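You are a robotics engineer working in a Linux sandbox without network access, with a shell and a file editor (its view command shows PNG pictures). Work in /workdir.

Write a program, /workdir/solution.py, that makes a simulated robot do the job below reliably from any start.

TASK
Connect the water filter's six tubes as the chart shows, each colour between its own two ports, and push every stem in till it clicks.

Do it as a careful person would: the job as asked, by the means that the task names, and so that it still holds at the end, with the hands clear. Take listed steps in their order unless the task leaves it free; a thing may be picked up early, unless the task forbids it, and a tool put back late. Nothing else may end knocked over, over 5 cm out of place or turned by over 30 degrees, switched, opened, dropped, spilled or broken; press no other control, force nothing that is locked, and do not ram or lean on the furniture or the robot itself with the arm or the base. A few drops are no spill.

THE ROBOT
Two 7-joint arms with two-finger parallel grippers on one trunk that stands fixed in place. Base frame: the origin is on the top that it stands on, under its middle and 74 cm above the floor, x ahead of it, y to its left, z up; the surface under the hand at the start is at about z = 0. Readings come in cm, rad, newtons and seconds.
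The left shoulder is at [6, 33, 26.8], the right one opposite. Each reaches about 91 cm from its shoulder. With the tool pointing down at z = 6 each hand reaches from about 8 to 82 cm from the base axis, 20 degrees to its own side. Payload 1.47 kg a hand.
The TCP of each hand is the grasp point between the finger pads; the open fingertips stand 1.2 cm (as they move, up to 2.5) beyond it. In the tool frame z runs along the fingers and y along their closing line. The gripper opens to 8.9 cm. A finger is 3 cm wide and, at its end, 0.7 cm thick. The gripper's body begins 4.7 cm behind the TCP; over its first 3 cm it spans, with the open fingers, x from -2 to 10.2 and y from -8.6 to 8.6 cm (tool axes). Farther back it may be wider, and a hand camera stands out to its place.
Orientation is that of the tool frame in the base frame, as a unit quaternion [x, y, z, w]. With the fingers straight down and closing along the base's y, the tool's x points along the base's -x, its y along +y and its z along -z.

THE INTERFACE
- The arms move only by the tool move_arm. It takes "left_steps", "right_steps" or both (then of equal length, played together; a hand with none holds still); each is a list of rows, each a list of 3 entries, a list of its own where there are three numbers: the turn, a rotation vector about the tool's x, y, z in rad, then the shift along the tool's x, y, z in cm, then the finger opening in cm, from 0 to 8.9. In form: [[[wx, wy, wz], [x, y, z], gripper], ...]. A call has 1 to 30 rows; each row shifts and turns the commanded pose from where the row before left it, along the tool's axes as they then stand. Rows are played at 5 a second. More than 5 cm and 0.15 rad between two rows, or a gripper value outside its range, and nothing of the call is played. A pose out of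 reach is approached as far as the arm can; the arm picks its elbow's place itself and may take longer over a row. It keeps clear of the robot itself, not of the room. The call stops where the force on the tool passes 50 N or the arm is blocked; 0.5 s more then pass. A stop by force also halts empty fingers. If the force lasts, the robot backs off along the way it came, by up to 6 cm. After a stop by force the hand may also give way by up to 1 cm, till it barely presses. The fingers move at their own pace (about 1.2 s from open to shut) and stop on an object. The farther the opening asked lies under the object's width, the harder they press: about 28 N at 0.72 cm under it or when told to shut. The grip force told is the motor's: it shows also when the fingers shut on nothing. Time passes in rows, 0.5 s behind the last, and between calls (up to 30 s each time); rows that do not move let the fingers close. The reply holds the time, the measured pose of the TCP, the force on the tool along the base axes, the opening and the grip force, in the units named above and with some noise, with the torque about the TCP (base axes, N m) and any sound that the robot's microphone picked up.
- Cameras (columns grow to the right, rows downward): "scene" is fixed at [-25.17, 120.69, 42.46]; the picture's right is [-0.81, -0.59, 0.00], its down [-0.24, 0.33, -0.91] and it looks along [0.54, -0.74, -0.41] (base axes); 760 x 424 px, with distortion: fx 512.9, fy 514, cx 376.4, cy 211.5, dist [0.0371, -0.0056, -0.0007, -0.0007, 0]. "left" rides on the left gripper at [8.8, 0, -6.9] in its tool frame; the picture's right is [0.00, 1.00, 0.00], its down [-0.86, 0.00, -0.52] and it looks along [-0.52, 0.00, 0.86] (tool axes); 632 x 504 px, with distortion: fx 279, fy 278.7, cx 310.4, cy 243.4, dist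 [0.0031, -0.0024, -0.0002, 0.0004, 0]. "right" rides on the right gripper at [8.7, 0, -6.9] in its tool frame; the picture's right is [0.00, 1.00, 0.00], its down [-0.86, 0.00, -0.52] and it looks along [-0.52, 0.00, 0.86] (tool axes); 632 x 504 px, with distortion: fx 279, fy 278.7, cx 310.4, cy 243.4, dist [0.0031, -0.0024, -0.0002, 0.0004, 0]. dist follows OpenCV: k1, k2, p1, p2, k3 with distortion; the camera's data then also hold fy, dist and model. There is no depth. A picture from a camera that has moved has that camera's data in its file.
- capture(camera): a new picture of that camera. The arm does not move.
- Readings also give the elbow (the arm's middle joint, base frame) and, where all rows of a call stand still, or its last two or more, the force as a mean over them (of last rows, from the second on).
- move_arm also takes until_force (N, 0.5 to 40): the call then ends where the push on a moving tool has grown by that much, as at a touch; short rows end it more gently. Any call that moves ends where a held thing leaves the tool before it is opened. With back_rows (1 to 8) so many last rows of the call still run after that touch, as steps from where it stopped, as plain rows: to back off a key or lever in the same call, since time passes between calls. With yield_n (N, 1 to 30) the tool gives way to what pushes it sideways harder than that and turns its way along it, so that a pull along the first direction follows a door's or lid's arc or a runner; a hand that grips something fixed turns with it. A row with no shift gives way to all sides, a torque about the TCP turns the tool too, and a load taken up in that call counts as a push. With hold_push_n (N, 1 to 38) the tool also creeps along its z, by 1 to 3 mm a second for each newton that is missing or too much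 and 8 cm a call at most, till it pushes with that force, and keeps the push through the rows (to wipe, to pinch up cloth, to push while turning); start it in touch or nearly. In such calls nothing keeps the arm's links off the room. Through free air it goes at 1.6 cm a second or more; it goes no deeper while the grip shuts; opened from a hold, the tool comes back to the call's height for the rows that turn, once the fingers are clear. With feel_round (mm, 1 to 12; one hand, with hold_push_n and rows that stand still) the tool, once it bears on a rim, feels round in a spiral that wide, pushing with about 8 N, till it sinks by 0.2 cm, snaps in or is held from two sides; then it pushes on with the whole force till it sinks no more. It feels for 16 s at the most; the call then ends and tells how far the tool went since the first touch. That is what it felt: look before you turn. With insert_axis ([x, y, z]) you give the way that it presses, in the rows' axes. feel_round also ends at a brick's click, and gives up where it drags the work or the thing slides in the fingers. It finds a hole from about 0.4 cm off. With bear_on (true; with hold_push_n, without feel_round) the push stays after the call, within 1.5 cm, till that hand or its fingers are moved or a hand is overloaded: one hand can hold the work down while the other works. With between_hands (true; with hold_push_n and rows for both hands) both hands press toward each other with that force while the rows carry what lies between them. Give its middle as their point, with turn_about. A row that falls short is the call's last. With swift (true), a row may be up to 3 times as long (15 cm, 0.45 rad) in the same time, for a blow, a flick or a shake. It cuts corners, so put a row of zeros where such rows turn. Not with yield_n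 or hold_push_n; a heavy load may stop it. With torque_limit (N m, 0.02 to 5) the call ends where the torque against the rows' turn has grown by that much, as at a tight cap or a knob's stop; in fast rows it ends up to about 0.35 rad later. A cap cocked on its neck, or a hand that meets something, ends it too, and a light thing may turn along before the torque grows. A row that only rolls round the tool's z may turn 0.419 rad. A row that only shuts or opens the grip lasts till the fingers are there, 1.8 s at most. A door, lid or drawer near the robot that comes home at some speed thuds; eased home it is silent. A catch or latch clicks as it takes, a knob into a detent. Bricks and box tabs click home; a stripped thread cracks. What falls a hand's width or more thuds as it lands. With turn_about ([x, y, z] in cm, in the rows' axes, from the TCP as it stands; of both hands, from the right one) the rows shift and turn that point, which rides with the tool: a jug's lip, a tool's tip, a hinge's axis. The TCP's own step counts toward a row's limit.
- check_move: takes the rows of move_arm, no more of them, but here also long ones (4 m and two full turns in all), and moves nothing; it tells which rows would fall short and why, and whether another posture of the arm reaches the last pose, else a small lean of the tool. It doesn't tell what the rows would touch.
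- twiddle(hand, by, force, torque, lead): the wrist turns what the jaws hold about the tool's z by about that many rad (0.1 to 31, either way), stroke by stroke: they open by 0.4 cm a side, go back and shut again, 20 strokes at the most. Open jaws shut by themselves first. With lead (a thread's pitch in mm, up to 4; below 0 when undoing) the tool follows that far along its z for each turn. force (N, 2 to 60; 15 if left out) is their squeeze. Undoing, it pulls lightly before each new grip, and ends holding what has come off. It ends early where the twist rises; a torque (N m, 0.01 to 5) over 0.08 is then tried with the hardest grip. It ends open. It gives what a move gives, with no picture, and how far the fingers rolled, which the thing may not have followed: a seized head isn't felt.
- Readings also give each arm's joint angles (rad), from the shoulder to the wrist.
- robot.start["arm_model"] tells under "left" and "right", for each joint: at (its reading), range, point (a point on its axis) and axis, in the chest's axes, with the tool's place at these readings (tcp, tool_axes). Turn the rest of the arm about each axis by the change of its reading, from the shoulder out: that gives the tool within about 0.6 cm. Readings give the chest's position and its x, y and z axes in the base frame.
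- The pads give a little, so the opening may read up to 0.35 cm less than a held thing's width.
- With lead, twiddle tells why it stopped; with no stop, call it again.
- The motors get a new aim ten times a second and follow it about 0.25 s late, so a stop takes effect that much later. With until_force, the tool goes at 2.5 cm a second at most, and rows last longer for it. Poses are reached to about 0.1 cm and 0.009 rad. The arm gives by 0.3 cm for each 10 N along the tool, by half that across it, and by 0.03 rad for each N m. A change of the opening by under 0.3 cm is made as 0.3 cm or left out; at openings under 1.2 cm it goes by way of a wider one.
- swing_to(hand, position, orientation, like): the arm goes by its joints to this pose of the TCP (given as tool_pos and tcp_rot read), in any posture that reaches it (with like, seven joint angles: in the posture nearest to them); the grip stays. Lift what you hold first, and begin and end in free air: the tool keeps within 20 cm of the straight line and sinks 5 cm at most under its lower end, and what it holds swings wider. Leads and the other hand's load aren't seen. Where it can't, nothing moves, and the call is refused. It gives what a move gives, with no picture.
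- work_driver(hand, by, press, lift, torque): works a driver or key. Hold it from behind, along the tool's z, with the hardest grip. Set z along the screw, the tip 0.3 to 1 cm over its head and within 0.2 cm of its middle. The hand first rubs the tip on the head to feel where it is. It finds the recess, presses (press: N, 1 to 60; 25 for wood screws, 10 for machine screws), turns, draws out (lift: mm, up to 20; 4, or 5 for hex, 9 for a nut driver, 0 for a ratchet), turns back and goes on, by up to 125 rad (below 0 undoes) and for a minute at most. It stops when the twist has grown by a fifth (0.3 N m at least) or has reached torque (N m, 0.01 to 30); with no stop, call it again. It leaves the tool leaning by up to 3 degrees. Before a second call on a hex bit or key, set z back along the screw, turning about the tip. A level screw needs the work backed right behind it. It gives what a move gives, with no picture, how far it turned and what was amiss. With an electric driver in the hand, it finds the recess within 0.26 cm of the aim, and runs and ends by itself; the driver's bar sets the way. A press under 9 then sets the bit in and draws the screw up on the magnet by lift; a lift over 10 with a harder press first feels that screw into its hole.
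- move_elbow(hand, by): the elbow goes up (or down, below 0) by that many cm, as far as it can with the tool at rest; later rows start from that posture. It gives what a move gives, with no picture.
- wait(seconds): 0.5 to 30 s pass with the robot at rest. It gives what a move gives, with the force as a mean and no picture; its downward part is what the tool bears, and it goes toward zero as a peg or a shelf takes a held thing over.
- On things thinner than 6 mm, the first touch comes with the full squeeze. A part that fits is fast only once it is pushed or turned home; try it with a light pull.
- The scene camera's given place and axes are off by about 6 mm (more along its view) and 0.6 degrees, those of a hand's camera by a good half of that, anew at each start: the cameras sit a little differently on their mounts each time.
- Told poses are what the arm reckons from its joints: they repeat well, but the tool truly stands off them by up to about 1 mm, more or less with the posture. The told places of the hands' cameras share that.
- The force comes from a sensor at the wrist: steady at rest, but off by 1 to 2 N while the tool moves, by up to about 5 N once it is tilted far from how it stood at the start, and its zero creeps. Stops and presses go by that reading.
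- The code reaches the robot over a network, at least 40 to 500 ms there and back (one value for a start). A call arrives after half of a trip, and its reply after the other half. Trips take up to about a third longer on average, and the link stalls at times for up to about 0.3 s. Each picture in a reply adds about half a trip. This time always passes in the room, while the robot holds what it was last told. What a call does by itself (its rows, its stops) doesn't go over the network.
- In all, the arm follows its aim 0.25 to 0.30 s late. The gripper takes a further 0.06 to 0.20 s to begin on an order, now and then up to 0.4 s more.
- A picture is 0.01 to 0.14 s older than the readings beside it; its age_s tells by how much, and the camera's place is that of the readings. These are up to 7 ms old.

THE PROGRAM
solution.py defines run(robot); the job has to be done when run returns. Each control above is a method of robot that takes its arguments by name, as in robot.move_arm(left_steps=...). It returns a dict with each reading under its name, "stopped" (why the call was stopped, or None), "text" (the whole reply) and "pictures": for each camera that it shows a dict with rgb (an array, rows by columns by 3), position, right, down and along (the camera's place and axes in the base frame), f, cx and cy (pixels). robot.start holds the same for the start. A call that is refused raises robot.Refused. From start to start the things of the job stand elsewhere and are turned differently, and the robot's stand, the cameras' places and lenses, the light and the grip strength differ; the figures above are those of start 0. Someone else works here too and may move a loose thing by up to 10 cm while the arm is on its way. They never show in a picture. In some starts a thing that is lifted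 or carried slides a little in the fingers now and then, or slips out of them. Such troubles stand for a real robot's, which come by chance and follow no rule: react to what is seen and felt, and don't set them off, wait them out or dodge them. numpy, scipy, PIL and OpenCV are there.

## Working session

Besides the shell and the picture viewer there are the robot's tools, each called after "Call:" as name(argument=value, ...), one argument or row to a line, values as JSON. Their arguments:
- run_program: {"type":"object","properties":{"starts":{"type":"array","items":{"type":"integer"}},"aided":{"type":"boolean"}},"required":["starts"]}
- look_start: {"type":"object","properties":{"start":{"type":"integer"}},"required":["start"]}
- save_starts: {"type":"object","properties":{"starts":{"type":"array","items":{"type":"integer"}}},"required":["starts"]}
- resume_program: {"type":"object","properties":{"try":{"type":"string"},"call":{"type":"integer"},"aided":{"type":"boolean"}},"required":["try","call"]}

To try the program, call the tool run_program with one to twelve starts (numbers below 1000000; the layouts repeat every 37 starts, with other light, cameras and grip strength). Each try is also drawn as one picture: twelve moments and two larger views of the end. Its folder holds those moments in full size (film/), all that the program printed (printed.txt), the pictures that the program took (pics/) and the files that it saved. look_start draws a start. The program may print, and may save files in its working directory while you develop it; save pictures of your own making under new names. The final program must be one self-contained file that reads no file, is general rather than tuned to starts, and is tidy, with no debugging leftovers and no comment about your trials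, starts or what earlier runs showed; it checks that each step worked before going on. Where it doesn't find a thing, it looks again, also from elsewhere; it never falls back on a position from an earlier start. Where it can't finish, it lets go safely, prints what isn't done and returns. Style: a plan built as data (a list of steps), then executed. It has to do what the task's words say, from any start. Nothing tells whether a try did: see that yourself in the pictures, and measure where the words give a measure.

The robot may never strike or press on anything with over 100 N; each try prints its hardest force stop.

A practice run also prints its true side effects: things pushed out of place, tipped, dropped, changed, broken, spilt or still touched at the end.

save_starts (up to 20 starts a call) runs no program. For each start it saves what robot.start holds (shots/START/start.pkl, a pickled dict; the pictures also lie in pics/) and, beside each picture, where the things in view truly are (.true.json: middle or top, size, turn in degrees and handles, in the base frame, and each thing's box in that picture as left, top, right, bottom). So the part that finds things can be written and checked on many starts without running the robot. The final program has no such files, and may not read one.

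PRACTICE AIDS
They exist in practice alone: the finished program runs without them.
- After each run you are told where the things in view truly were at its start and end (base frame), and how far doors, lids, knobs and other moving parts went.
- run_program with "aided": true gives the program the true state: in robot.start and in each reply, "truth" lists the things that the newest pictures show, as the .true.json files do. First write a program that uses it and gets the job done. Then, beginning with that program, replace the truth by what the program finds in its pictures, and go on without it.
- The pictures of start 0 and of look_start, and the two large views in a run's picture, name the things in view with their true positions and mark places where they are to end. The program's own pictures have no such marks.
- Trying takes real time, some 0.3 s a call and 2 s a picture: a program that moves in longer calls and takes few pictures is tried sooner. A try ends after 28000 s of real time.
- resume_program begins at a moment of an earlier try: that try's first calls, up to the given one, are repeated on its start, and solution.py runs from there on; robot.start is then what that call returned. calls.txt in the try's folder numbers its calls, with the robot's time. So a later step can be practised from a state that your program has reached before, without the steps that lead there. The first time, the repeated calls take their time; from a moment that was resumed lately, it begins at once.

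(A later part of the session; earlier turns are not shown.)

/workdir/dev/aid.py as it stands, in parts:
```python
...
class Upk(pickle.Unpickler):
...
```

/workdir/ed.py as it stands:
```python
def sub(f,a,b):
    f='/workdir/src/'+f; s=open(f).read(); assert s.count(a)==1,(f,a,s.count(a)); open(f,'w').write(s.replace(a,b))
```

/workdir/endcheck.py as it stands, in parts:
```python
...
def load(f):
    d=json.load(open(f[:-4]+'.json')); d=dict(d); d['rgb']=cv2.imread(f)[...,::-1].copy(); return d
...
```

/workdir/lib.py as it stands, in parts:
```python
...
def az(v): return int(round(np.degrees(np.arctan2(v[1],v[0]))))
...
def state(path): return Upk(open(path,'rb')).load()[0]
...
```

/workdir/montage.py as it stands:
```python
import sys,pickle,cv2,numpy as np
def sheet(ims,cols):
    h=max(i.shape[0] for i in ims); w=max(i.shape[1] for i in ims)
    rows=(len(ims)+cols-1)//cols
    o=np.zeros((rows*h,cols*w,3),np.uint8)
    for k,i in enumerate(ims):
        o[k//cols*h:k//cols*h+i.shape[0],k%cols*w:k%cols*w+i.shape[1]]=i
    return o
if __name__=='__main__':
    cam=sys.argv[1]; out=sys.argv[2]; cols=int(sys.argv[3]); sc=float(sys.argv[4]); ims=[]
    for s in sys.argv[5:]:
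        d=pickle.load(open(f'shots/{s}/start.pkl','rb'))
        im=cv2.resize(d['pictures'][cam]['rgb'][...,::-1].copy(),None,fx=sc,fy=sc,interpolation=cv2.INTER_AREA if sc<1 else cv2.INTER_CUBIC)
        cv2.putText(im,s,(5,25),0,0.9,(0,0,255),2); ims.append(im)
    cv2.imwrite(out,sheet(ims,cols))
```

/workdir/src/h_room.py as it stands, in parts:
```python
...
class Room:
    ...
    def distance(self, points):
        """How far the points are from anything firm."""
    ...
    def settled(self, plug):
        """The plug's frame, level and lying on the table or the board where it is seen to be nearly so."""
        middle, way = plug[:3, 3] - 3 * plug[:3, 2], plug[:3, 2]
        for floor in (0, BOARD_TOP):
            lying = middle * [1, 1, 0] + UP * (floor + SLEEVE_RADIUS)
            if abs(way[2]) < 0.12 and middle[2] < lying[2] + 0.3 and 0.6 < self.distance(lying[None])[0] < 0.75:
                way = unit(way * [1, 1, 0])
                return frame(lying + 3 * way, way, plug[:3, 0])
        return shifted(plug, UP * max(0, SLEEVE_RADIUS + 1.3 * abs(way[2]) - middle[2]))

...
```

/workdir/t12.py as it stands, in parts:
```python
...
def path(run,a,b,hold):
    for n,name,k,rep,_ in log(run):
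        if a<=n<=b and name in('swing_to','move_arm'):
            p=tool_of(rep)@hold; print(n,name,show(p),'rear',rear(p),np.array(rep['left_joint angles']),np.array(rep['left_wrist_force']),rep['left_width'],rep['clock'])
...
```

```bash
cd /workdir; ls runs | tail -30; cat dev/r6.py dev/aid.py; d=$(ls -d runs/033*455* | head -1); echo $d; ls $d; grep -n "black" -A14 $d/notes.txt | sed -n 1,140p | cut -c1-220
```

```text
027_start313
027_start314
027_start315
027_start316
027_start317
027_start318
027_start319
027_start320
027_start321
027_start322
027_start323
028_start319
030_start313
031_start400
031_start405
031_start410
031_start415
032_start421
032_start426
032_start431
032_start436
032_start441
033_start437
033_start448
033_start455
033_start456
033_start468
033_start473
033_start478
033_start479
def run(robot):
    execute(robot, PREPARATION + WORK, Aided, tries=4, rounds=2)

import pickle, time, traceback, os, copy
np.set_printoptions(precision=2, suppress=True, linewidth=220)
def az(v): return int(round(np.degrees(np.arctan2(v[1], v[0]))))
def show(a):
    if isinstance(a, np.ndarray) and a.shape == (4, 4):
        return '<%s z az%d pol%d x az%d>' % (np.round(a[:3, 3], 2), az(a[:3, 2]), np.degrees(angle_between(a[:3, 2], UP)), az(a[:3, 0]))
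    if isinstance(a, (float, np.floating)): return '%.2f' % a
    return str(a)
NOTES = []
def note(*a):
    NOTES.append(' '.join(show(x) for x in a))
    if __name__ in ('__main__', 'lib'): print(NOTES[-1])
class Spy:
    def __init__(s, robot, first=0):
        s.robot, s.start, s.Refused, s.n, s.log, s.truth = robot, robot.start, robot.Refused, first, [], {}
        s.known = {}; s.tag = ''; s.take(robot.start)
    def take(s, r):
        new = {}
        for t in r.get('truth') or []: new.setdefault(t['name'], []).append(t)
        s.truth = new
        for k, v in new.items():
            if len(v) == 2: s.known[k] = v; s.known[k.replace('stem plug', 'tube')] = new.get(k.replace('stem plug', 'tube'))
    def __getattr__(s, name):
        def call(**k):
            s.n += 1
            try: r = getattr(s.robot, name)(**k)
            except s.Refused as e:
                note('REFUSED', s.n, name, e); raise
            s.take(r); s.log.append((s.n, name, dict(k, tag=s.tag), {a: b for a, b in r.items() if a != 'pictures'}, {c: {a: b for a, b in p.items() if a != 'rgb'} for c, p in (r.get('pictures') or {}).items()}))
            if r.get('stopped') and 'until_force' not in k: note('STOPPED', s.n, name, r['stopped'])
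            if r.get('heard'): note('HEARD', s.n, r['heard'])
            return r
        return call
def true_plugs(truth, colour):
    out = []
    if colour + ' tube' not in truth: return out
    ends = np.array(truth[colour + ' tube'][0]['corners'])
    for p in truth.get(colour + ' stem plug', []):
        c = np.array(p['centre']); e = ends[np.argmin(np.abs(np.linalg.norm(ends - c, axis=1) - 2))]; d = unit(c - e)
        t, y = np.radians(p['tilt']), np.radians(p['yaw'] - 90)
        cands = [np.sin(t) * heading(np.array(y)) * a + np.cos(t) * UP * b for a in (1, -1) for b in (1, -1)]
        best = min(cands, key=lambda v: angle_between(v, d))
        if angle_between(best, d) < np.radians(5): d = best
        out.append(frame(c + 2.2 * d, d, across(d)[0]))
    return out
class Aided(Job):
    def tagged(name):
        def f(s, *a, **k):
            old = s.arm.robot.tag; s.arm.robot.tag = name + ' ' + ' '.join(x for x in a if isinstance(x, str)); c0 = s.arm.reply['clock']
            try: return getattr(Job, name)(s, *a, **k)
            finally: s.arm.robot.tag = old; note('    [%s %.0f-%.0f]' % (name, c0, s.arm.reply['clock']))
        return f
    find_loose, find_free, look_across, take, insert, inspect = map(tagged, ('find_loose', 'find_free', 'look_across', 'take', 'insert', 'inspect'))
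    def watch(s, picture=True):
        if picture: s.arm.robot.capture(camera='left')
        P = true_plugs(s.arm.robot.truth, s.held); t = 'w %.2f' % s.arm.width
        if not P: return t
        want = s.arm.pose @ s.hold; p = min(P, key=lambda p: np.linalg.norm(p[:3, 3] - want[:3, 3]))
        return '  TRUE in hand tip %s ang %s %s' % ((p[:3, 3] - want[:3, 3]) @ want[:3, :3], np.degrees(p[:3, 2] @ want[:3, :2]), t)
class Pk(pickle.Pickler):
    def persistent_id(s, o): return o.__name__ if isinstance(o, type) and globals().get(o.__name__) is o and o.__module__ == Job.__module__ else None
class Upk(pickle.Unpickler):
    def persistent_load(s, n): return globals().get(n, Aided)
def start_number(robot):
    return next((n for n, f in pickle.load(open('/workdir/dev/fs.pkl', 'rb')).items() if f == list(robot.start['right_tool_pos']) + list(robot.start['left_tool_pos'])), -1)
def execute(robot, plan, cls, state=None, tries=3, rounds=1):
    spy = Spy(robot); t0 = time.time(); troubles = []
    if state:
        job, spy.n, spy.known = Upk(open(state, 'rb')).load(); job.arm.robot = spy; job.__class__ = cls
    else: job = cls(spy)
    def save():
        job.arm.robot = None; reply = job.arm.reply; job.arm.reply = {a: b for a, b in reply.items() if a != 'pictures'}
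        v = job.arm.view
        if v is not None: job.arm.view = w = copy.copy(v); w.rgb = w.tone = None; w.maps = {}
        Pk(open('state%d.pkl' % spy.n, 'wb')).dump((job, spy.n, spy.known)); job.arm.robot = spy; job.arm.view = v
        pickle.dump(spy.log, open('log.pkl', 'wb')); open('notes.txt', 'w').write('\n'.join(NOTES) + '\n')
    try:
        for i, (step, *args) in enumerate(plan + WORK * (rounds - 1)):
            if i >= len(plan) and (i - len(plan)) % len(WORK) == 0 and not job.undone(): break
            if step == 'plug_in' and args[1] in job.room.filled: continue
            for k in range(tries):
                note('==', step, *args, 'at call', spy.n, 'clock', job.arm.reply['clock'], 'real', time.time() - t0)
                try: getattr(job, step)(*args); save(); break
                except Trouble as e:
                    note('TROUBLE', spy.n, e); troubles.append('%s: %s' % ('/'.join(map(str, args[:2])), e)); job.recover(); save()
        print('filled', len(job.room.filled), 'clock', job.arm.reply['clock'], troubles)
    except Exception:
        note(traceback.format_exc()); print(step, args, traceback.format_exc().strip().split('\n')[-1], troubles)
    finally:
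        pickle.dump(spy.log, open('log.pkl', 'wb')); open('notes.txt', 'w').write('\n'.join(NOTES) + '\n')
runs/033_start455
calls.txt
film
film.png
log.pkl
notes.txt
pics
printed.txt
solution.py
state141.pkl
state182.pkl
state238.pkl
state26.pkl
state3.pkl
state300.pkl
state359.pkl
state380.pkl
state441.pkl
state498.pkl
state551.pkl
state610.pkl
state676.pkl
state72.pkl
state738.pkl
state782.pkl
state850.pkl
state853.pkl
state863.pkl
state872.pkl
state875.pkl
8:    candidate black <[50.73 80.49  0.9 ] z az8 pol86 x az-172> 0.72 0.70 0.49 0.59
9-    candidate red <[28.24 79.42  1.39] z az164 pol91 x az111> 0.65 0.61 0.57 0.60
10-    candidate white <[46.55 67.25  1.99] z az172 pol130 x az-178> 0.38 0.17 0.13 0.19
11-    candidate white <[41.98 71.5   8.76] z az97 pol65 x az-80> 0.36 0.21 0.31 0.29
12-    candidate white <[50.18 67.08  7.28] z az8 pol27 x az-179> 0.35 0.21 0.21 0.24
13-    candidate white <[42.2  71.68  7.78] z az85 pol94 x az85> 0.32 0.20 0.30 0.28
14-  loose green 0.60 <[25.28 88.6   0.94] z az174 pol87 x az-6> <[50.94 85.37  0.96] z az-6 pol86 x az-96>
15-    [find_loose 44-56]
16-first green membrane in 2.01 6.34 <[0.91 0.   5.01] z az0 pol34 x az0> <[25.28 88.6   0.94] z az174 pol87 x az-5> <[22.58 44.14  4.83] z az-180 pol180 x az120> [-0.81  1.27 -0.1   0.82 -0.7   1.7   2.31] [-1.55 -0.46 
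17-  last look <[25.36 88.61  0.88] z az174 pol86 x az-5> 0.75 0.75 [0.65 0.71] moved [-0.05  0.02 -0.08]
18-  width 1.41 backed 0.00
19-  TRUE in hand tip [-0.21  0.03  0.08] ang [-3.05  1.08] w 1.41
20-    [take 56-74]
21-  held 0.00   TRUE in hand tip [-0.16 -0.05  0.05] ang [-2.78  0.03] w 1.41
22-  probe [ 0.  0. -0.] -> [ 0.02  0.03 -0.15] [-0.4  0.2  0.3]
--
186:== plug_in black membrane waste drain at call 359 clock 694.90 real 1329.80
187:    candidate black <[17.02 76.42  0.9 ] z az-172 pol88 x az8> 0.74 0.66 0.51 0.59
188-    candidate red <[28.63 79.63  0.15] z az159 pol116 x az142> 0.59 0.50 0.57 0.55
189:  loose black 0.59 <[17.02 76.42  0.9 ] z az-172 pol88 x az8> <[50.74 80.56  0.99] z az6 pol86 x az-84>
190-    [find_loose 695-708]
191:first black membrane waste 2.13 0.37 <[0.72 0.   4.72] z az0 pol34 x az0> <[17.02 76.42  0.9 ] z az-172 pol88 x az10> <[39.78 46.22  4.83] z az-180 pol180 x az75> [-0.76  0.86 -0.2   1.58 -0.51  1.51  2.58] [ 1.31 -0
192-  last look <[17.15 76.4   0.95] z az-172 pol87 x az9> 0.80 0.80 [0.68 0.74] moved [ 0.06 -0.04 -0.12]
193-  width 1.41 backed 0.00
194-  TRUE in hand tip [-0.3  -0.02  0.14] ang [-2.95  0.41] w 1.41
195-    [take 708-728]
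196-TROUBLE 378 the tube is not in the fingers as it should be
197:== plug_in black membrane waste drain at call 380 clock 735.30 real 1395.27
198:    candidate black <[50.49 80.52  0.95] z az9 pol86 x az-171> 0.74 0.69 0.49 0.59
199-    candidate red <[28.18 79.33  1.85] z az164 pol82 x az-32> 0.64 0.58 0.58 0.59
200:  loose black 0.59 <[50.49 80.52  0.95] z az9 pol86 x az-171> <[16.79 76.2   1.07] z az-172 pol87 x az98>
201-    [find_loose 735-746]
202:first black membrane waste 1.25 0.19 <[0.72 0.   4.72] z az0 pol34 x az0> <[16.79 76.2   1.07] z az-172 pol87 x az9> <[39.78 46.22  4.83] z az-180 pol180 x az75> [-0.75  0.86 -0.2   1.58 -0.52  1.52  2.58] [-1.04  0.
203-  last look <[17.01 76.23  1.32] z az-172 pol85 x az8> 0.78 0.78 [0.66 0.66] moved [ 0.28 -0.01 -0.2 ]
204-  width 1.41 backed 0.00
205-  TRUE in hand tip [-0.57 -0.02  0.01] ang [-4.67 -0.09] w 1.41
206-    [take 746-761]
207-  held -0.15   TRUE in hand tip [-0.51 -0.07  0.03] ang [-3.78 -0.05] w 1.41
208-  probe [ 0.    0.04 -0.  ] -> [ 0.05  0.03 -0.19] [ 0.4 -0.1 -0.1]
209-  push 0.20 [-1.5  -0.46  5.73]  1.41
210-  push 0.20 [-2.33  0.47 10.45]  1.41
211-  probe [-0.04  0.04 -0.06] -> [-0.06  0.04 -0.2 ] [-0.1 -0.1 -0.2]
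212-  probe [ 0.    0.12 -0.09] -> [ 0.03  0.16 -0.2 ] [0.5 0.2 0. ]
213-  probe [-0.04  0.12 -0.1 ] -> [-0.04  0.1  -0.18] [ 0.2 -0.2  0.1]
214-  probe [-0.04 -0.12 -0.18] -> [-0.08 -0.11 -0.19] [ 0.1  0.3 -0.2]
215-  probe [ 0.04  0.36 -0.19] -> [ 0.01  0.37 -0.21] [ 0.2 -0.3  0.1]
216-  probe [-0.04 -0.28 -0.2 ] -> [ 0.02 -0.25 -0.21] [ 0.1 -0.1  0.1]
--
225:== plug_in black membrane waste drain at call 441 clock 881.20 real 1717.81
226:    candidate black <[40.5  81.89  1.2 ] z az-1 pol86 x az179> 0.71 0.65 0.61 0.65
227-    candidate red <[27.84 86.12  0.86] z az152 pol87 x az-28> 0.71 0.58 0.47 0.55
228:  loose black 0.65 <[40.5  81.89  1.2 ] z az-1 pol86 x az179> <[ 6.61 82.46  1.24] z az180 pol83 x az90>
229-    [find_loose 881-892]
230:first black membrane waste 1.83 0.80 <[0.72 0.   4.72] z az0 pol34 x az0> <[ 6.61 82.46  1.24] z az180 pol83 x az0> <[39.78 46.22  4.83] z az-180 pol180 x az105> [-0.95  0.83 -0.16  1.7  -0.82  1.38  2.54] [-0.78  0.
231-  last look <[ 6.9  82.43  1.32] z az-180 pol82 x az0> 0.80 0.80 [0.61 0.55] moved [ 0.12 -0.02 -0.27]
232-  width 1.37 backed 0.00
233-  TRUE in hand tip [-0.7  -0.02  0.15] ang [-6.91  0.06] w 1.37
234-    [take 892-909]
235-  held -0.05   TRUE in hand tip [-0.59 -0.06  0.12] ang [-6.75 -1.84] w 1.37
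236-  probe [0.   0.04 0.  ] -> [ 0.05  0.08 -0.11] [0.  0.5 0. ]
237-  probe [-0.04  0.   -0.02] -> [-0.02  0.01 -0.1 ] [0.5 0.1 0.1]
238-  probe [-0.08  0.12 -0.04] -> [-0.12  0.14 -0.11] [-0.1  0.   0.2]
239-  probe [ 0.    0.16 -0.03] -> [-0.03  0.18 -0.11] [-0.2  0.1  0.2]
240-  probe [ 0.04 -0.16 -0.1 ] -> [ 0.05 -0.11 -0.1 ] [0.1 0.3 0.3]
241-  probe [-0.08  0.36 -0.1 ] -> [-0.13  0.29 -0.12] [-0.1  0.2  0.1]
242-  probe [-0.12 -0.12 -0.1 ] -> [-0.08 -0.07 -0.1 ] [0.2 0.1 0. ]
243-  probe [ 0.04 -0.28 -0.1 ] -> [ 0.03 -0.25 -0.09] [0.  0.4 0. ]
244-  probe [ 0.04  0.32 -0.1 ] -> [-0.02  0.37 -0.12] [ 0.   0.  -0.1]
--
251:== plug_in black membrane waste drain at call 498 clock 1020.10 real 2021.59
252:    candidate black <[51.59 16.84  0.88] z az1 pol88 x az-179> 0.76 0.70 0.60 0.66
253-    candidate yellow <[33.42  8.44  0.86] z az8 pol88 x az-172> 0.66 0.54 0.50 0.55
254:  loose black 0.66 <[51.59 16.84  0.88] z az1 pol88 x az-179> <[17.72 15.88  1.09] z az-179 pol86 x az91>
255-    [find_loose 1020-1030]
256:first black membrane waste 0.89 4.27 <[0.72 0.   4.72] z az0 pol34 x az0> <[17.72 15.88  1.09] z az-179 pol86 x az2> <[39.78 46.22  4.83] z az-180 pol180 x az75> [ 2.42 -0.96 -2.05  2.33 -0.31  1.34 -2.29] [-0.18  0.
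257-  last look <[17.76 15.81  1.1 ] z az-179 pol85 x az1> 0.80 0.81 [0.69 0.68] moved [ 0.01 -0.07 -0.03]
258-  width 1.41 backed 0.00
259-  TRUE in hand tip [-0.47 -0.01  0.04] ang [-4.41 -0.29] w 1.41
260-    [take 1030-1045]
261-  held -0.05   TRUE in hand tip [-0.22  0.04  0.11] ang [-0.98 -0.05] w 1.41
262-  probe [0.   0.04 0.  ] -> [ 0.07  0.07 -0.13] [ 0.4 -0.2  0.2]
263-  probe [-0.04  0.04 -0.03] -> [-0.09  0.08 -0.12] [0.5 0.  0.2]
264-  probe [ 0.   -0.04 -0.05] -> [ 0.03 -0.06 -0.13] [ 0.3 -0.1  0.2]
265-  probe [-0.04  0.   -0.04] -> [ 0.03  0.04 -0.14] [0.4 0.  0.1]
266-  probe [-0.08 -0.04 -0.07] -> [-0.13 -0.06 -0.16] [0.1 0.  0.2]
267-  probe [-0.04 -0.04 -0.05] -> [ 0.    0.03 -0.14] [0.2 0.3 0. ]
268-  probe [-0.08 -0.2  -0.12] -> [-0.12 -0.21 -0.13] [0.1 0.1 0.2]
269-  probe [ 0.04  0.28 -0.14] -> [ 0.03  0.27 -0.7 ] [ 0.2 -0.8 -0.7]
270-  push 0.64 [-1.16 -1.82  2.52]  1.41
--
281:== plug_in black drain membrane waste at call 551 clock 1137.30 real 2260.19
282:  free black <[43.57 23.85 -0.45] z az-83 pol133 x az-172> 0.46 [0.2  0.49] 0 78.56
283:  free black <[42.04 22.8   7.19] z az-84 pol123 x az-174> 0.39 [0.2  0.49 0.75] 1 21.88
284-    [find_free 1137-1155]
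285-    twist 0.10 sweep 1.05 lift [2. 1.] tangle [0. 0. 0. 0. 0. 0. 0.]
286:second black drain 1.14 <[2.4  0.   4.14] z az0 pol45 x az0> <[42.04 22.8   7.19] z az-84 pol123 x az-58> <[37.16 27.42  4.83] z az93 pol180 x az-90> [ 0.46 -0.04 -0.39  2.45  0.3   0.9  -1.43] [ 1.06  0.1  -0.44  2.
287-  across <[42.04 22.76  7.22] z az-86 pol125 x az-60> 0.68 drift 0.00 0.17
288-    [look_across 1155-1167]
289-  last look <[42.06 22.83  7.22] z az-84 pol127 x az-60> 0.75 0.73 [0.71 0.46 0.71] moved [-0.01 -0.03 -0.07]
290-  width 1.41 backed 0.00
291-  TRUE in hand tip [-0.13  0.1  -0.07] ang [0.18 2.16] w 1.41
292-    [take 1167-1183]
293-  held -0.15   TRUE in hand tip [-0.18  0.01 -0.06] ang [0.15 0.01] w 1.41
294-  probe [ 0.    0.08 -0.  ] -> [ 0.03  0.07 -0.72] [0.6 0.3 1.9]
295-  push 0.83 [-0.74  0.39  3.91]  1.41
296-  push 1.15 [-0.82  0.39  4.02]  1.41
297-  push 1.19 [-0.32 -0.76  5.14]  1.41
298-  push 1.19 [-1.02 -0.41  8.87]  1.41
299-  push 1.31 [-0.91 -1.15 11.55]  1.37
300-  push 1.42 [-1.1  -1.07 13.56]  1.37
```

```bash
cd /workdir; cat lib.py; cat > t64.py <<'E'
from lib import *
import glob, re
for d in sorted(glob.glob('runs/03[1-3]_*')):
    fs = sorted(glob.glob(d+'/state*.pkl'), key=lambda f:int(re.findall(r'state(\d+)',f)[0]))
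    if len(fs)<2: continue
    job,n,known = Upk(open(fs[1],'rb')).load()
    N = open(d+'/notes.txt').read()
    loose = re.findall(r'loose \w+ [\d.]+ <\[(.*?)\] z az-?\d+ pol(\d+)', N)
    zs = [float(l[0].split()[2]) for l in loose]; pol=[int(l[1]) for l in loose]
    tips = [float(m.split()[2]) for m in re.findall(r'probe \[.*?\] -> \[(.*?)\]', N)]
    rim = [z for z in tips if z>-0.3]
    print(d[5:], 'board z %.2f'%job.room.board[2,3], 'corr', np.round(job.arm.correction[:3,3],2), zs, pol, 'rim', np.round(np.median(rim),2) if rim else None, len(rim))
E
python3 t64.py
```

```text
import glob,pickle,sys,time,os
for _f in sorted(glob.glob('/workdir/src/[a-y]_*.py')): exec(compile(open(_f).read(),_f,'exec'))
np.set_printoptions(precision=2,suppress=True,linewidth=200)
from montage import sheet
def tool_of(r): return pose(Rot.from_quat(r['left_tcp_rot']).as_matrix(), r['left_tool_pos'])
def survey(run):
    s=int(run.split('start')[1]); st=pickle.load(open(f'/workdir/shots/{s}/start.pkl','rb'))
    mount=np.linalg.inv(tool_of(st))@camera_pose(st['pictures']['left'])
    V=[];truth=[]
    for name,k,r in pickle.load(open(f'/workdir/runs/{run}/log.pkl','rb')):
        if name!='capture': last=r
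        else: V.append(View(r['pictures']['left'],last['left_width'],mount,np.eye(4))); truth.append(r['truth']); V[-1].pic=r['pictures']['left']
    return V,mount,truth
exec(open('/workdir/dev/aid.py').read().split('class Spy')[0])
def az(v): return int(round(np.degrees(np.arctan2(v[1],v[0]))))
def lean(h): return int(round(np.degrees(np.arctan2(h[0,2],h[2,2]))))
_src=open('/workdir/dev/aid.py').read(); exec(_src[_src.index('class Spy'):])
def state(path): return Upk(open(path,'rb')).load()[0]
def log(run): return pickle.load(open(f'/workdir/runs/{run}/log.pkl','rb'))
def pictures_of(run):
    L=log(run); fs=sorted(glob.glob(f'/workdir/runs/{run}/pics/*_left.png'),key=lambda f:int(os.path.basename(f).split('_')[0]))
    caps=[e for e in L if e[1]=='capture']; fs=fs[-len(caps):]; out={}
    for e,f in zip(caps,fs): out[e[0]]=dict(e[4]['left'],rgb=cv2.imread(f)[...,::-1].copy(),file=f)
    return L,out
def views_of(run):
    L,P=pictures_of(run); S=sorted(glob.glob(f'/workdir/runs/{run}/state*.pkl'),key=lambda f:int(f.split('state')[-1][:-4])); job=state(S[-1]); V=[]
    for n,name,k,rep,_ in L:
        if name!='capture': last=rep; continue
        v=View(P[n],last['left_width'],job.arm.mount,job.arm.correction,getattr(job.arm,'white',None) if hasattr(job.arm,'white') else white_of(View(P[min(P)],0,job.arm.mount,job.arm.correction,1),job.room.board)); v.tag=k['tag']; v.n=n; v.file=P[n]['file']; v.truth={}; v.reply=last
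        for t in rep.get('truth') or []: v.truth.setdefault(t['name'],[]).append(t)
        V.append(v)
    return job,V
class Replay:
    class Refused(Exception): pass
    def __init__(s,run,first=0):
        s.L,s.P=pictures_of(run); s.L={e[0]:e for e in s.L}; s.n=first; s.start=pickle.load(open('/workdir/shots/%d/start.pkl'%(int(run.split('start')[1])%37),'rb'))
    def __getattr__(s,name):
        def call(**k):
            s.n+=1; s.asked=(name,k)
            if s.n not in s.L: raise s.Refused('not in log')
            e=s.L[s.n]; assert e[1]==name,(s.n,e[1],name)
            return dict(e[3],pictures={'left':s.P[s.n]} if s.n in s.P else {})
        return call
031_start400 board z 0.05 corr [-0.3   0.23  0.02] [0.7, 9.75, 0.7, 0.84, 0.7, 0.67, 0.7, 0.7, 0.7, 0.7, 0.7, 2.53, 0.7, 6.18, 0.7] [90, 72, 90, 93, 90, 98, 90, 90, 90, 90, 90, 110, 90, 87, 90] rim -0.08 24
031_start405 board z -0.00 corr [ 0.28  0.35 -0.62] [0.7, 9.8, 0.41, 0.7, 0.97, 0.7, 0.7, 0.7, 0.7, 0.7, 0.7, 1.34, 0.7, 1.65, 0.7, 7.48] [90, 72, 118, 90, 98, 90, 90, 90, 90, 90, 90, 82, 90, 114, 90, 84] rim -0.09 36
031_start410 board z -0.06 corr [-0.1   0.18 -0.26] [0.94, -0.0, 9.59, 0.94, 0.83, 0.97, 0.81, 1.27, 1.2, 0.9, 0.97, 0.67, 0.88, 2.59, 8.49, 1.1, 1.53, 0.79] [86, 119, 73, 86, 89, 89, 88, 89, 90, 87, 86, 90, 87, 110, 84, 86, 114, 88] rim -0.13 21
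031_start415 board z 0.01 corr [ 0.22  0.01 -0.43] [0.7, 0.63, 0.65, 9.54, 0.7, 0.7, 0.7, 0.76, 0.7, 0.7, 1.8, 0.7, 0.7, 2.42, 0.7, 8.49, 0.7, 6.02] [90, 111, 116, 76, 90, 90, 90, 95, 90, 90, 90, 90, 90, 106, 90, 84, 90, 94] rim -0.04 21
032_start421 board z -0.01 corr [-0.01  0.07  0.62] [0.7, 0.29, 0.7, 0.7, 0.58, 0.7, 6.61, 0.7, 0.7, 0.7, 0.7, 0.7, 0.7, 6.11, 0.7] [90, 104, 90, 90, 98, 90, 88, 90, 90, 90, 90, 90, 90, 166, 90] rim -0.16 7
032_start426 board z -0.02 corr [-0.13  0.05  0.49] [0.7, 5.77, 0.7, 1.52, 0.7, 2.9, 0.7, 0.7, 4.58, 0.7, 0.7, 2.38, 0.7, 0.7, 0.7, 7.29, 0.7] [90, 93, 90, 88, 90, 107, 90, 90, 126, 90, 90, 81, 90, 90, 90, 74, 90] rim -0.02 17
032_start431 board z -0.00 corr [ 0.11 -0.46 -0.3 ] [0.7, 10.11, 0.7, 0.7, 11.44, 0.77, 6.83, 0.7, 0.7, 1.6, 0.7, 0.7, 0.7, 0.7, 7.62, 0.7, 0.7, 0.7, 2.45, 0.7, 0.7, 0.7, 1.8, 0.7] [90, 68, 90, 90, 52, 106, 94, 90, 90, 108, 90, 90, 90, 90, 83, 90, 90, 90, 76, 90, 90, 90, 90, 90] rim 0.01 31
032_start436 board z 0.01 corr [-0.38 -0.01 -0.14] [0.7, 9.64, 5.15, 0.7, 0.83, 0.7, 0.7, 1.86, 1.24, 0.7, 6.49, 0.7, 0.7, 0.7, 0.7, 6.8, 0.7] [90, 95, 163, 90, 93, 90, 90, 92, 82, 90, 89, 90, 90, 90, 90, 90, 90] rim -0.02 30
032_start441 board z 0.00 corr [-0.02 -0.16  0.74] [0.7, 6.45, 0.7, 0.75, 0.7, 0.67, 0.7, 0.7, 0.7, 0.7] [90, 97, 90, 96, 90, 96, 90, 90, 90, 90] rim -0.1 9
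033_start437 board z 0.02 corr [ 0.33 -0.1  -0.78] [0.7, 0.7, 0.7, 0.7, 0.7, 0.7, 0.7] [90, 90, 90, 90, 90, 90, 90] rim -0.11 23
033_start448 board z -0.00 corr [-0.26  0.08  0.24] [0.7, 0.7, 0.7, 0.7, 0.7, 0.7] [90, 90, 90, 90, 90, 90] rim -0.03 5
033_start455 board z 0.18 corr [ 0.11 -0.19 -0.1 ] [0.94, 0.87, 0.7, 0.84, 0.9, 0.95, 1.2, 0.88, 0.76, 0.81, 0.8] [87, 89, 89, 88, 88, 86, 86, 88, 89, 88, 88] rim -0.14 35
033_start456 board z 0.05 corr [ 0.29  0.11 -0.4 ] [0.7, 0.7, 0.7, 0.7, 0.7, 0.7, 0.7] [90, 90, 90, 90, 90, 90, 90] rim -0.2 7
033_start468 board z 0.00 corr [ 0.53  0.06 -0.31] [0.7, 0.7, 0.7, 0.7, 0.7, 0.7, 0.7] [90, 90, 90, 90, 90, 90, 90] rim -0.1 16
033_start473 board z -0.00 corr [-0.19  0.   -0.5 ] [0.7, 0.7, 0.7, 0.7, 0.7, 0.7] [90, 90, 90, 90, 90, 90] rim -0.12 14
033_start478 board z 0.04 corr [-0.05 -0.04 -0.06] [0.7, 0.7, 0.7, 0.7, 0.7, 0.7] [90, 90, 90, 90, 90, 90] rim -0.13 3
033_start479 board z 0.00 corr [ 0.22  0.21 -0.26] [0.7, 0.7, 0.7, 0.7, 0.7, 0.7, 0.7] [90, 90, 90, 90, 90, 90, 90] rim -0.06 18
```

```bash
cd /workdir; cat > t65.py <<'E'
from lib import *
import glob, re
rows=[]
for d in sorted(glob.glob('runs/0[23]?_*')):
    if not os.path.exists(d+'/notes.txt'): continue
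    N = open(d+'/notes.txt').read().split('\n')
    for i,l in enumerate(N):
        if l.startswith('first ') or l.startswith('move '):
            blk='\n'.join(N[i:i+7])
            m=re.search(r'last look <\[(.*?)\] z az-?\d+ pol(\d+)',blk); t=re.search(r'TRUE in hand tip \[(.*?)\] ang \[(.*?)\]',blk)
            if m and t:
                z=float(m[1].split()[2]); wz=np.cos(np.radians(int(m[2]))); mid=z-3*wz
                tt=[float(x) for x in t[1].split()]; aa=[float(x) for x in t[2].split()]
                rows.append((d[5:],l.split()[0],l.split()[1],z,wz,mid,tt[0],aa[0]))
print(len(rows))
A=np.array([r[3:] for r in rows])
print('pct wz',np.percentile(A[:,1],[1,5,25,50,75,95,99]),'mid',np.percentile(A[:,2],[1,5,25,50,75,95,99]))
for r in rows:
    if abs(r[4])>0.085 or r[5]>0.9 or abs(r[6])>0.25: print(*r[:3], 'z %.2f wz %.2f mid %.2f  err %.2f ang %.1f'%r[3:])
E
python3 t65.py; ls runs/030_start313 runs/027_start313 | head -30
```

```text
291
pct wz [-0.55 -0.09  0.03  0.05  0.07  0.12  0.29] mid [0.63 0.66 0.7  0.75 0.83 6.82 8.79]
020_start23 first green z 1.04 wz 0.09 mid 0.78  err -0.03 ang 0.1
020_start25 first green z 1.09 wz 0.10 mid 0.78  err -0.01 ang 0.0
020_start25 first black z 1.02 wz 0.09 mid 0.76  err 0.00 ang 0.0
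020_start26 first blue z 1.23 wz 0.12 mid 0.86  err 0.24 ang 4.1
020_start26 first black z 1.06 wz 0.09 mid 0.80  err -0.05 ang 0.0
020_start26 first red z 1.08 wz 0.10 mid 0.77  err 0.06 ang 0.1
020_start30 first green z 1.09 wz 0.09 mid 0.83  err 0.09 ang -0.1
020_start30 first black z 1.18 wz 0.07 mid 0.97  err -0.51 ang -2.9
020_start30 first red z 1.10 wz 0.10 mid 0.79  err 0.16 ang 1.9
020_start33 first white z 0.81 wz -0.03 mid 0.91  err -0.08 ang 2.3
020_start33 first yellow z 0.72 wz 0.02 mid 0.67  err -0.33 ang -1.3
020_start33 first black z 1.06 wz 0.10 mid 0.75  err -0.58 ang -5.1
020_start34 first black z 1.07 wz 0.10 mid 0.76  err -0.03 ang 0.3
022_start29 first black z 0.97 wz 0.09 mid 0.71  err -0.00 ang -0.0
022_start85 move blue z 0.96 wz 0.03 mid 0.86  err -0.26 ang -1.5
022_start85 first blue z 0.90 wz 0.07 mid 0.69  err -0.26 ang -3.1
022_start85 first black z 0.97 wz 0.09 mid 0.71  err -0.27 ang -4.2
025_start103 first black z 0.98 wz 0.09 mid 0.72  err -0.03 ang 0.1
025_start36 move white z 1.14 wz 0.07 mid 0.93  err 1.17 ang 3.2
025_start36 first white z 1.02 wz 0.05 mid 0.86  err 0.91 ang 2.4
025_start36 first blue z 1.29 wz 0.12 mid 0.92  err -0.59 ang -6.7
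025_start36 first black z 1.20 wz 0.09 mid 0.94  err -0.52 ang -4.7
025_start49 first black z 0.99 wz 0.09 mid 0.73  err -0.35 ang -0.0
025_start85 move blue z 1.00 wz 0.09 mid 0.74  err -0.06 ang -0.1
025_start85 first black z 1.07 wz 0.10 mid 0.76  err -0.00 ang 0.1
031_start400 first green z 9.78 wz 0.31 mid 8.85  err -0.07 ang 0.0
031_start400 first white z 0.67 wz -0.05 mid 0.83  err 1.75 ang 6.5
031_start400 first blue z 0.60 wz -0.14 mid 1.02  err -0.22 ang -3.0
031_start400 first black z 1.01 wz 0.09 mid 0.75  err 0.03 ang 0.1
031_start400 first black z 1.30 wz 0.14 mid 0.88  err -0.34 ang -2.5
031_start400 move yellow z 1.07 wz 0.09 mid 0.81  err 0.02 ang 0.0
031_start400 first yellow z 2.49 wz -0.34 mid 3.52  err 0.02 ang 0.6
031_start400 first red z 1.03 wz 0.09 mid 0.77  err -0.01 ang -0.1
031_start405 first green z 1.01 wz 0.09 mid 0.75  err -0.00 ang 0.1
031_start405 first green z 9.19 wz 0.17 mid 8.67  err 0.47 ang 5.8
031_start405 move white z 1.99 wz -0.09 mid 2.25  err -0.04 ang 5.4
031_start405 first black z 1.04 wz 0.09 mid 0.78  err -0.03 ang -0.1
031_start405 move black z 1.06 wz 0.00 mid 1.06  err -0.49 ang -3.2
031_start405 first black z 1.04 wz 0.10 mid 0.73  err 0.19 ang 4.9
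031_start405 first yellow z 8.43 wz 0.09 mid 8.17  err -0.11 ang 0.3
031_start405 first red z 7.64 wz 0.12 mid 7.27  err -0.40 ang -4.6
031_start410 first green z -0.04 wz -0.54 mid 1.59  err 0.45 ang 9.7
031_start410 first blue z 0.95 wz 0.07 mid 0.74  err -0.27 ang -3.6
031_start410 first yellow z 8.44 wz 0.12 mid 8.07  err -0.14 ang -1.9
031_start410 first yellow z 8.49 wz 0.12 mid 8.12  err -0.25 ang -2.3
031_start410 first red z 1.34 wz -0.03 mid 1.44  err -0.11 ang 0.8
031_start415 first green z 9.66 wz 0.29 mid 8.78  err -0.46 ang -1.8
031_start415 first white z 0.74 wz -0.09 mid 1.00  err -1.63 ang -6.1
031_start415 move blue z 1.28 wz 0.00 mid 1.28  err -0.42 ang -3.7
031_start415 first black z 1.00 wz 0.09 mid 0.74  err 0.00 ang -0.1
031_start415 first black z 2.41 wz -0.28 mid 3.24  err -0.28 ang -3.5
031_start415 first yellow z 8.57 wz 0.12 mid 8.20  err -0.03 ang 2.5
031_start415 first red z 1.03 wz 0.09 mid 0.77  err 0.01 ang -0.0
031_start415 first red z 5.83 wz -0.09 mid 6.09  err -0.05 ang -1.3
032_start421 move green z 9.27 wz 0.36 mid 8.19  err 0.00 ang 0.5
032_start421 move blue z 0.43 wz -0.19 mid 1.00  err -0.14 ang -2.8
032_start421 move black z 0.71 wz -0.07 mid 0.92  err -0.28 ang -5.1
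032_start421 first black z 1.13 wz 0.10 mid 0.82  err 0.01 ang -1.8
032_start421 move yellow z 1.05 wz 0.09 mid 0.79  err 0.01 ang 0.1
032_start421 first yellow z 6.15 wz -0.98 mid 9.10  err -0.14 ang 0.1
032_start426 first green z 5.14 wz -0.09 mid 5.40  err -0.18 ang -5.1
032_start426 first white z 1.23 wz 0.03 mid 1.13  err -0.52 ang -0.9
032_start426 first white z 1.65 wz 0.09 mid 1.39  err -0.29 ang 3.0
032_start426 first black z 4.42 wz -0.64 mid 6.35  err -0.02 ang 2.3
032_start426 move yellow z 2.08 wz 0.05 mid 1.92  err 0.03 ang -1.1
032_start426 move red z 7.19 wz 0.26 mid 6.41  err 0.12 ang 3.6
032_start431 move green z 10.09 wz 0.36 mid 9.01  err -0.15 ang -3.2
032_start431 move white z 6.61 wz -0.09 mid 6.87  err -0.13 ang -0.8
032_start431 move blue z 1.57 wz -0.33 mid 2.55  err -0.27 ang -1.9
032_start431 first yellow z 1.51 wz -0.33 mid 2.49  err -0.31 ang -2.8
032_start431 first red z 1.24 wz 0.07 mid 1.03  err -0.36 ang -3.8
032_start431 move red z 1.14 wz -0.02 mid 1.19  err -0.30 ang -4.5
032_start436 first green z 4.97 wz -0.98 mid 7.91  err -0.19 ang -8.9
032_start436 first white z 0.79 wz -0.03 mid 0.89  err 1.57 ang 5.7
032_start436 first blue z 1.09 wz 0.10 mid 0.78  err 0.24 ang 4.0
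032_start436 first black z 0.97 wz 0.09 mid 0.71  err -0.02 ang -0.0
032_start436 first black z 6.53 wz 0.02 mid 6.48  err -0.18 ang -0.8
032_start436 move red z 6.62 wz -0.05 mid 6.78  err -0.10 ang -1.0
032_start436 first red z 1.04 wz 0.09 mid 0.78  err 0.26 ang 2.8
032_start441 first green z 6.40 wz -0.16 mid 6.87  err -0.36 ang -4.7
032_start441 first white z 0.99 wz 0.00 mid 0.99  err -0.34 ang 0.5
032_start441 move blue z 8.08 wz 0.19 mid 7.51  err -0.33 ang -2.1
032_start441 first blue z 1.00 wz 0.09 mid 0.74  err 0.02 ang -0.1
032_start441 first black z 1.05 wz 0.10 mid 0.74  err 0.20 ang 2.8
033_start437 first green z 1.04 wz 0.09 mid 0.78  err 0.02 ang -0.1
033_start448 first red z 1.02 wz 0.09 mid 0.76  err -0.01 ang -0.1
033_start455 first black z 0.95 wz 0.05 mid 0.79  err -0.30 ang -3.0
033_start455 first black z 1.32 wz 0.09 mid 1.06  err -0.57 ang -4.7
033_start455 first black z 1.32 wz 0.14 mid 0.90  err -0.70 ang -6.9
033_start455 first black z 1.10 wz 0.09 mid 0.84  err -0.47 ang -4.4
033_start455 first red z 0.98 wz 0.09 mid 0.72  err -0.29 ang -4.1
033_start456 first blue z 1.21 wz 0.10 mid 0.90  err -0.08 ang -0.1
033_start456 first red z 1.16 wz 0.09 mid 0.90  err 0.01 ang -0.2
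033_start468 first red z 2.02 wz 0.07 mid 1.81  err 0.47 ang 4.7
033_start478 first green z 0.96 wz 0.09 mid 0.70  err 0.02 ang -0.1
033_start479 first red z 2.23 wz 0.16 mid 1.76  err -0.13 ang -2.3
runs/027_start313:
calls.txt
film
film.png
pics
printed.txt
solution.py

runs/030_start313:
calls.txt
film
film.png
log.pkl
notes.txt
pics
printed.txt
solution.py
```

```bash
cd /workdir; python3 - <<'E'
import glob, json, pickle, numpy as np
zs={}
for f in sorted(glob.glob('shots/*/pics/*scene*.true.json')+glob.glob('shots/*/*scene*.true.json')):
    T=json.load(open(f))
    T=T if isinstance(T,list) else T.get('things',T)
    for t in T:
        if 'board' in t['name'] or 'filter' in t['name']:
            zs.setdefault(t['name'],[]).append((f.split('/')[1],t.get('centre',t.get('top'))))
for k,v in zs.items(): print(k,len(v),sorted(set(round(x[1][2],2) for x in v if x[1])))
L=pickle.load(open('runs/033_start455/log.pkl','rb'))
for e in L:
    if e[1]=='capture':
        for t in e[3]['truth']: print({k:v for k,v in t.items() if k in('name','centre','top','size')})
        break
E
grep -n "^board\|^chart" runs/030_start313/notes.txt; sed -n 1,30p runs/030_start313/notes.txt | cut -c1-200
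```

```text
{'name': 'red tube', 'centre': [42.5, 75.3, 0.7]}
{'name': 'red stem plug', 'centre': [30.3, 78.9, 1.4], 'size': [1.4, 1.4, 4.4]}
{'name': 'red stem plug', 'centre': [54.6, 71.6, 0.7], 'size': [1.4, 1.4, 4.4]}
{'name': 'yellow tube', 'centre': [20.6, 6.9, 0.5]}
{'name': 'yellow stem plug', 'centre': [10.0, 5.6, 0.7], 'size': [1.4, 1.4, 4.4]}
{'name': 'yellow stem plug', 'centre': [31.3, 8.2, 0.7], 'size': [1.4, 1.4, 4.4]}
{'name': 'green tube', 'centre': [38.1, 87.1, 0.5]}
{'name': 'green stem plug', 'centre': [27.5, 88.5, 0.7], 'size': [1.4, 1.4, 4.4]}
{'name': 'green stem plug', 'centre': [48.7, 85.8, 0.7], 'size': [1.4, 1.4, 4.4]}
{'name': 'blue tube', 'centre': [44.8, 20.6, 0.4]}
{'name': 'blue stem plug', 'centre': [30.2, 19.3, 0.7], 'size': [1.4, 1.4, 4.4]}
{'name': 'blue stem plug', 'centre': [59.5, 21.9, 0.7], 'size': [1.4, 1.4, 4.4]}
{'name': 'black tube', 'centre': [33.8, 78.5, 0.4]}
{'name': 'black stem plug', 'centre': [19.2, 76.7, 0.7], 'size': [1.4, 1.4, 4.4]}
{'name': 'black stem plug', 'centre': [48.4, 80.3, 0.7], 'size': [1.4, 1.4, 4.4]}
{'name': 'white tube', 'centre': [39.8, 15.3, 0.4]}
  held -0.15 w 1.37
       [0.02 0.05 0.41] [-0.4 -0.5  0. ] [0.09, -0.05, 0.0] 1.37
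       [ 0.01  0.09 -0.07] [-0.2  0.   0.8] [0.05, 0.04, -0.03] 1.37
  probe [0. 0. 0.] -> [ 0.01  0.09 -0.07] [-0.2  0.   0.8]
       [ 0.04 -0.03  0.33] [-0.2 -0.2  0. ] [0.05, -0.03, 0.0] 1.37
       [ 0.01 -0.02 -0.07] [-0.5 -0.2  0.6] [0.05, 0.02, -0.03] 1.37
  probe [ 0.   -0.04 -0.01] -> [ 0.01 -0.02 -0.07] [-0.5 -0.2  0.6]
       [-0.02 -0.04  0.27] [-0.1 -0.6 -0.1] [0.08, -0.01, -0.02] 1.37
       [-0.01 -0.02 -0.07] [-0.7 -0.1  0.5] [0.06, -0.05, 0.01] 1.37
  probe [-0.08 -0.04 -0.02] -> [-0.01 -0.02 -0.07] [-0.7 -0.1  0.5]
       [0.06 0.02 0.33] [-0.6 -0.4 -0.6] [0.02, -0.05, 0.03] 1.37
       [ 0.08  0.05 -0.08] [-0.1 -0.4  0.6] [0.04, -0.01, -0.01] 1.37
  probe [ 0.12  0.04 -0.01] -> [ 0.08  0.05 -0.08] [-0.1 -0.4  0.6]
       [-0.07 -0.16  0.25] [-0.1 -0.2 -0.3] [0.01, 0.0, 0.0] 1.37
       [-0.08 -0.15 -0.06] [-1.1  0.1  0.4] [-0.02, -0.04, 0.04] 1.37
  probe [-0.08 -0.16 -0.05] -> [-0.08 -0.15 -0.06] [-1.1  0.1  0.4]
       [0.17 0.2  0.27] [-0.4 -0.8 -0.4] [0.08, -0.03, 0.0] 1.37
       [ 0.13  0.19 -0.1 ] [-0.7  0.   0.6] [0.05, -0.04, 0.01] 1.37
  probe [ 0.12  0.2  -0.05] -> [ 0.13  0.19 -0.1 ] [-0.7  0.   0.6]
       [0.   0.31 0.32] [-0.3 -0.5 -0.3] [0.05, -0.02, 0.0] 1.37
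       [-0.01  0.28 -0.07] [-0.5 -0.4  0.4] [0.06, 0.01, -0.01] 1.37
  probe [ 0.    0.24 -0.05] -> [-0.01  0.28 -0.07] [-0.5 -0.4  0.4]
       [0.21 0.13 0.25] [-0.4 -0.5 -0.5] [0.03, -0.03, 0.01] 1.37
       [ 0.2   0.16 -0.08] [-0.5 -0.1  0.8] [0.04, 0.01, -0.01] 1.37
  probe [ 0.2   0.08 -0.05] -> [ 0.2   0.16 -0.08] [-0.5 -0.1  0.8]
       [-0.13 -0.05  0.25] [-0.1 -0.3 -0.4] [0.02, 0.01, -0.01] 1.37
       [-0.15 -0.02 -0.06] [-0.4 -0.4  0.5] [0.07, 0.01, -0.02] 1.37
  probe [-0.16  0.04 -0.06] -> [-0.15 -0.02 -0.06] [-0.4 -0.4  0.5]
       [0.17 0.04 0.29] [-0.2 -0.2 -0.4] [0.0, -0.01, 0.01] 1.37
       [ 0.24  0.08 -0.06] [-0.7  0.   0.4] [0.02, -0.02, 0.01] 1.32
```

```bash
cd /workdir; cat > t66.py <<'E'
from lib import *
import glob, re
rows=[]
for d in sorted(glob.glob('runs/0[23]?_*')):
    if not os.path.exists(d+'/notes.txt'): continue
    N = open(d+'/notes.txt').read().split('\n')
    for i,l in enumerate(N):
        if l.startswith('first ') or l.startswith('move ') or l.startswith('second '):
            blk='\n'.join(N[i:i+9])
            m=re.search(r'last look <\[(.*?)\] z az-?\d+ pol(\d+)',blk); t=re.search(r'TRUE in hand tip \[(.*?)\] ang \[(.*?)\]',blk)
            h=re.search(r'<\[(.*?)\] z az(-?\d+) pol(\d+)',l)
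            if m and t:
                z=float(m[1].split()[2]); wz=np.cos(np.radians(int(m[2]))); mid=z-3*wz
                tt=[float(x) for x in t[1].split()]; aa=[float(x) for x in t[2].split()]
                rows.append((l.split()[0]=='second',z,wz,mid,*tt,*aa,int(h[3])*(1 if h[2]=='0' else -1)))
A=np.array(rows)
for name,s in (('second',A[:,0]==1),('first high',(A[:,0]==0)&(A[:,3]>1.1)),('first low',(A[:,0]==0)&(A[:,3]<=1.1))):
    print(name,s.sum()); print(np.percentile(A[s][:,4:9],[5,25,50,75,95],axis=0))
s=A[:,0]==1
for lean in np.unique(A[s,9]):
    k=s&(A[:,9]==lean); print(lean,k.sum(),np.median(A[k][:,4:9],0))
E
python3 t66.py
```

```text
second 193
[[-0.88 -0.21 -0.19 -6.06 -3.94]
 [-0.17 -0.07 -0.07 -2.3  -1.23]
 [-0.07  0.   -0.01 -1.25 -0.02]
 [ 0.01  0.07  0.05  0.1   1.23]
 [ 0.17  0.15  0.17  2.02  2.97]]
first high 35
[[-0.43 -0.16 -0.2  -4.78 -2.45]
 [-0.29 -0.07 -0.1  -2.57 -1.  ]
 [-0.14 -0.01 -0.05 -0.96 -0.09]
 [-0.04  0.04  0.07  0.7   0.59]
 [ 0.46  0.1   0.14  5.49  2.37]]
first low 256
[[-0.33 -0.1  -0.17 -3.2  -1.46]
 [-0.05 -0.01 -0.09 -0.16 -0.11]
 [-0.01  0.03 -0.01 -0.05  0.3 ]
 [ 0.02  0.06  0.07  0.05  0.79]
 [ 0.12  0.12  0.17  1.88  1.35]]
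-75.0 19 [-0.06  0.06 -0.02 -1.31  1.6 ]
-62.0 58 [-0.12 -0.04 -0.01 -2.04 -0.66]
-50.0 12 [-0.16 -0.03  0.12 -1.08 -0.25]
32.0 65 [-0.04  0.01 -0.02 -0.95  0.22]
34.0 7 [-0.06  0.09 -0.09 -0.83  1.02]
45.0 30 [-0.09 -0.03 -0.04 -0.15 -0.15]
59.0 2 [-0.12 -0.09  0.06 -3.75 -1.9 ]
```

```bash
cd /workdir; python3 - <<'E'
from ed import sub
sub('h_room.py', """            if abs(way[2]) < 0.12 and middle[2] < lying[2] + 0.3 and 0.6 < self.distance(lying[None])[0] < 0.75:""",
"""            if -0.12 < way[2] < 0.17 and middle[2] < lying[2] + 0.4 and 0.35 < self.distance(lying[None])[0] < 1.0:""")
E
python3 final.py && cp solution.py final_v2.py; cat dev/r9.py
```

```text
unused top set()
undefined set()
lines 1882 long []
class Dropper(Aided):
    dropped = set()
    def carry(s, way, first, last):
        key = (s.held, s.held in s.loose())
        if key not in s.dropped and last == -1:
            s.dropped = s.dropped | {key}
            r = np.random.default_rng(int(s.arm.reply['clock'] * 10))
            k = int(r.integers(0, 4 if key[1] else 30))
            if k < len(way.plugs) - first:
                Job.carry(s, way, first, first + k); s.arm.rest(1.0)
                note('DROP', s.held, k, s.arm.pose @ s.hold)
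                s.arm.grip(2.2); s.arm.rest(1.0); s.arm.grip(0); s.check_grip()
                first = first + k
        Job.carry(s, way, first, last)
def run(robot):
    execute(robot, PREPARATION + WORK[:-3], Dropper, tries=5, rounds=1)
```

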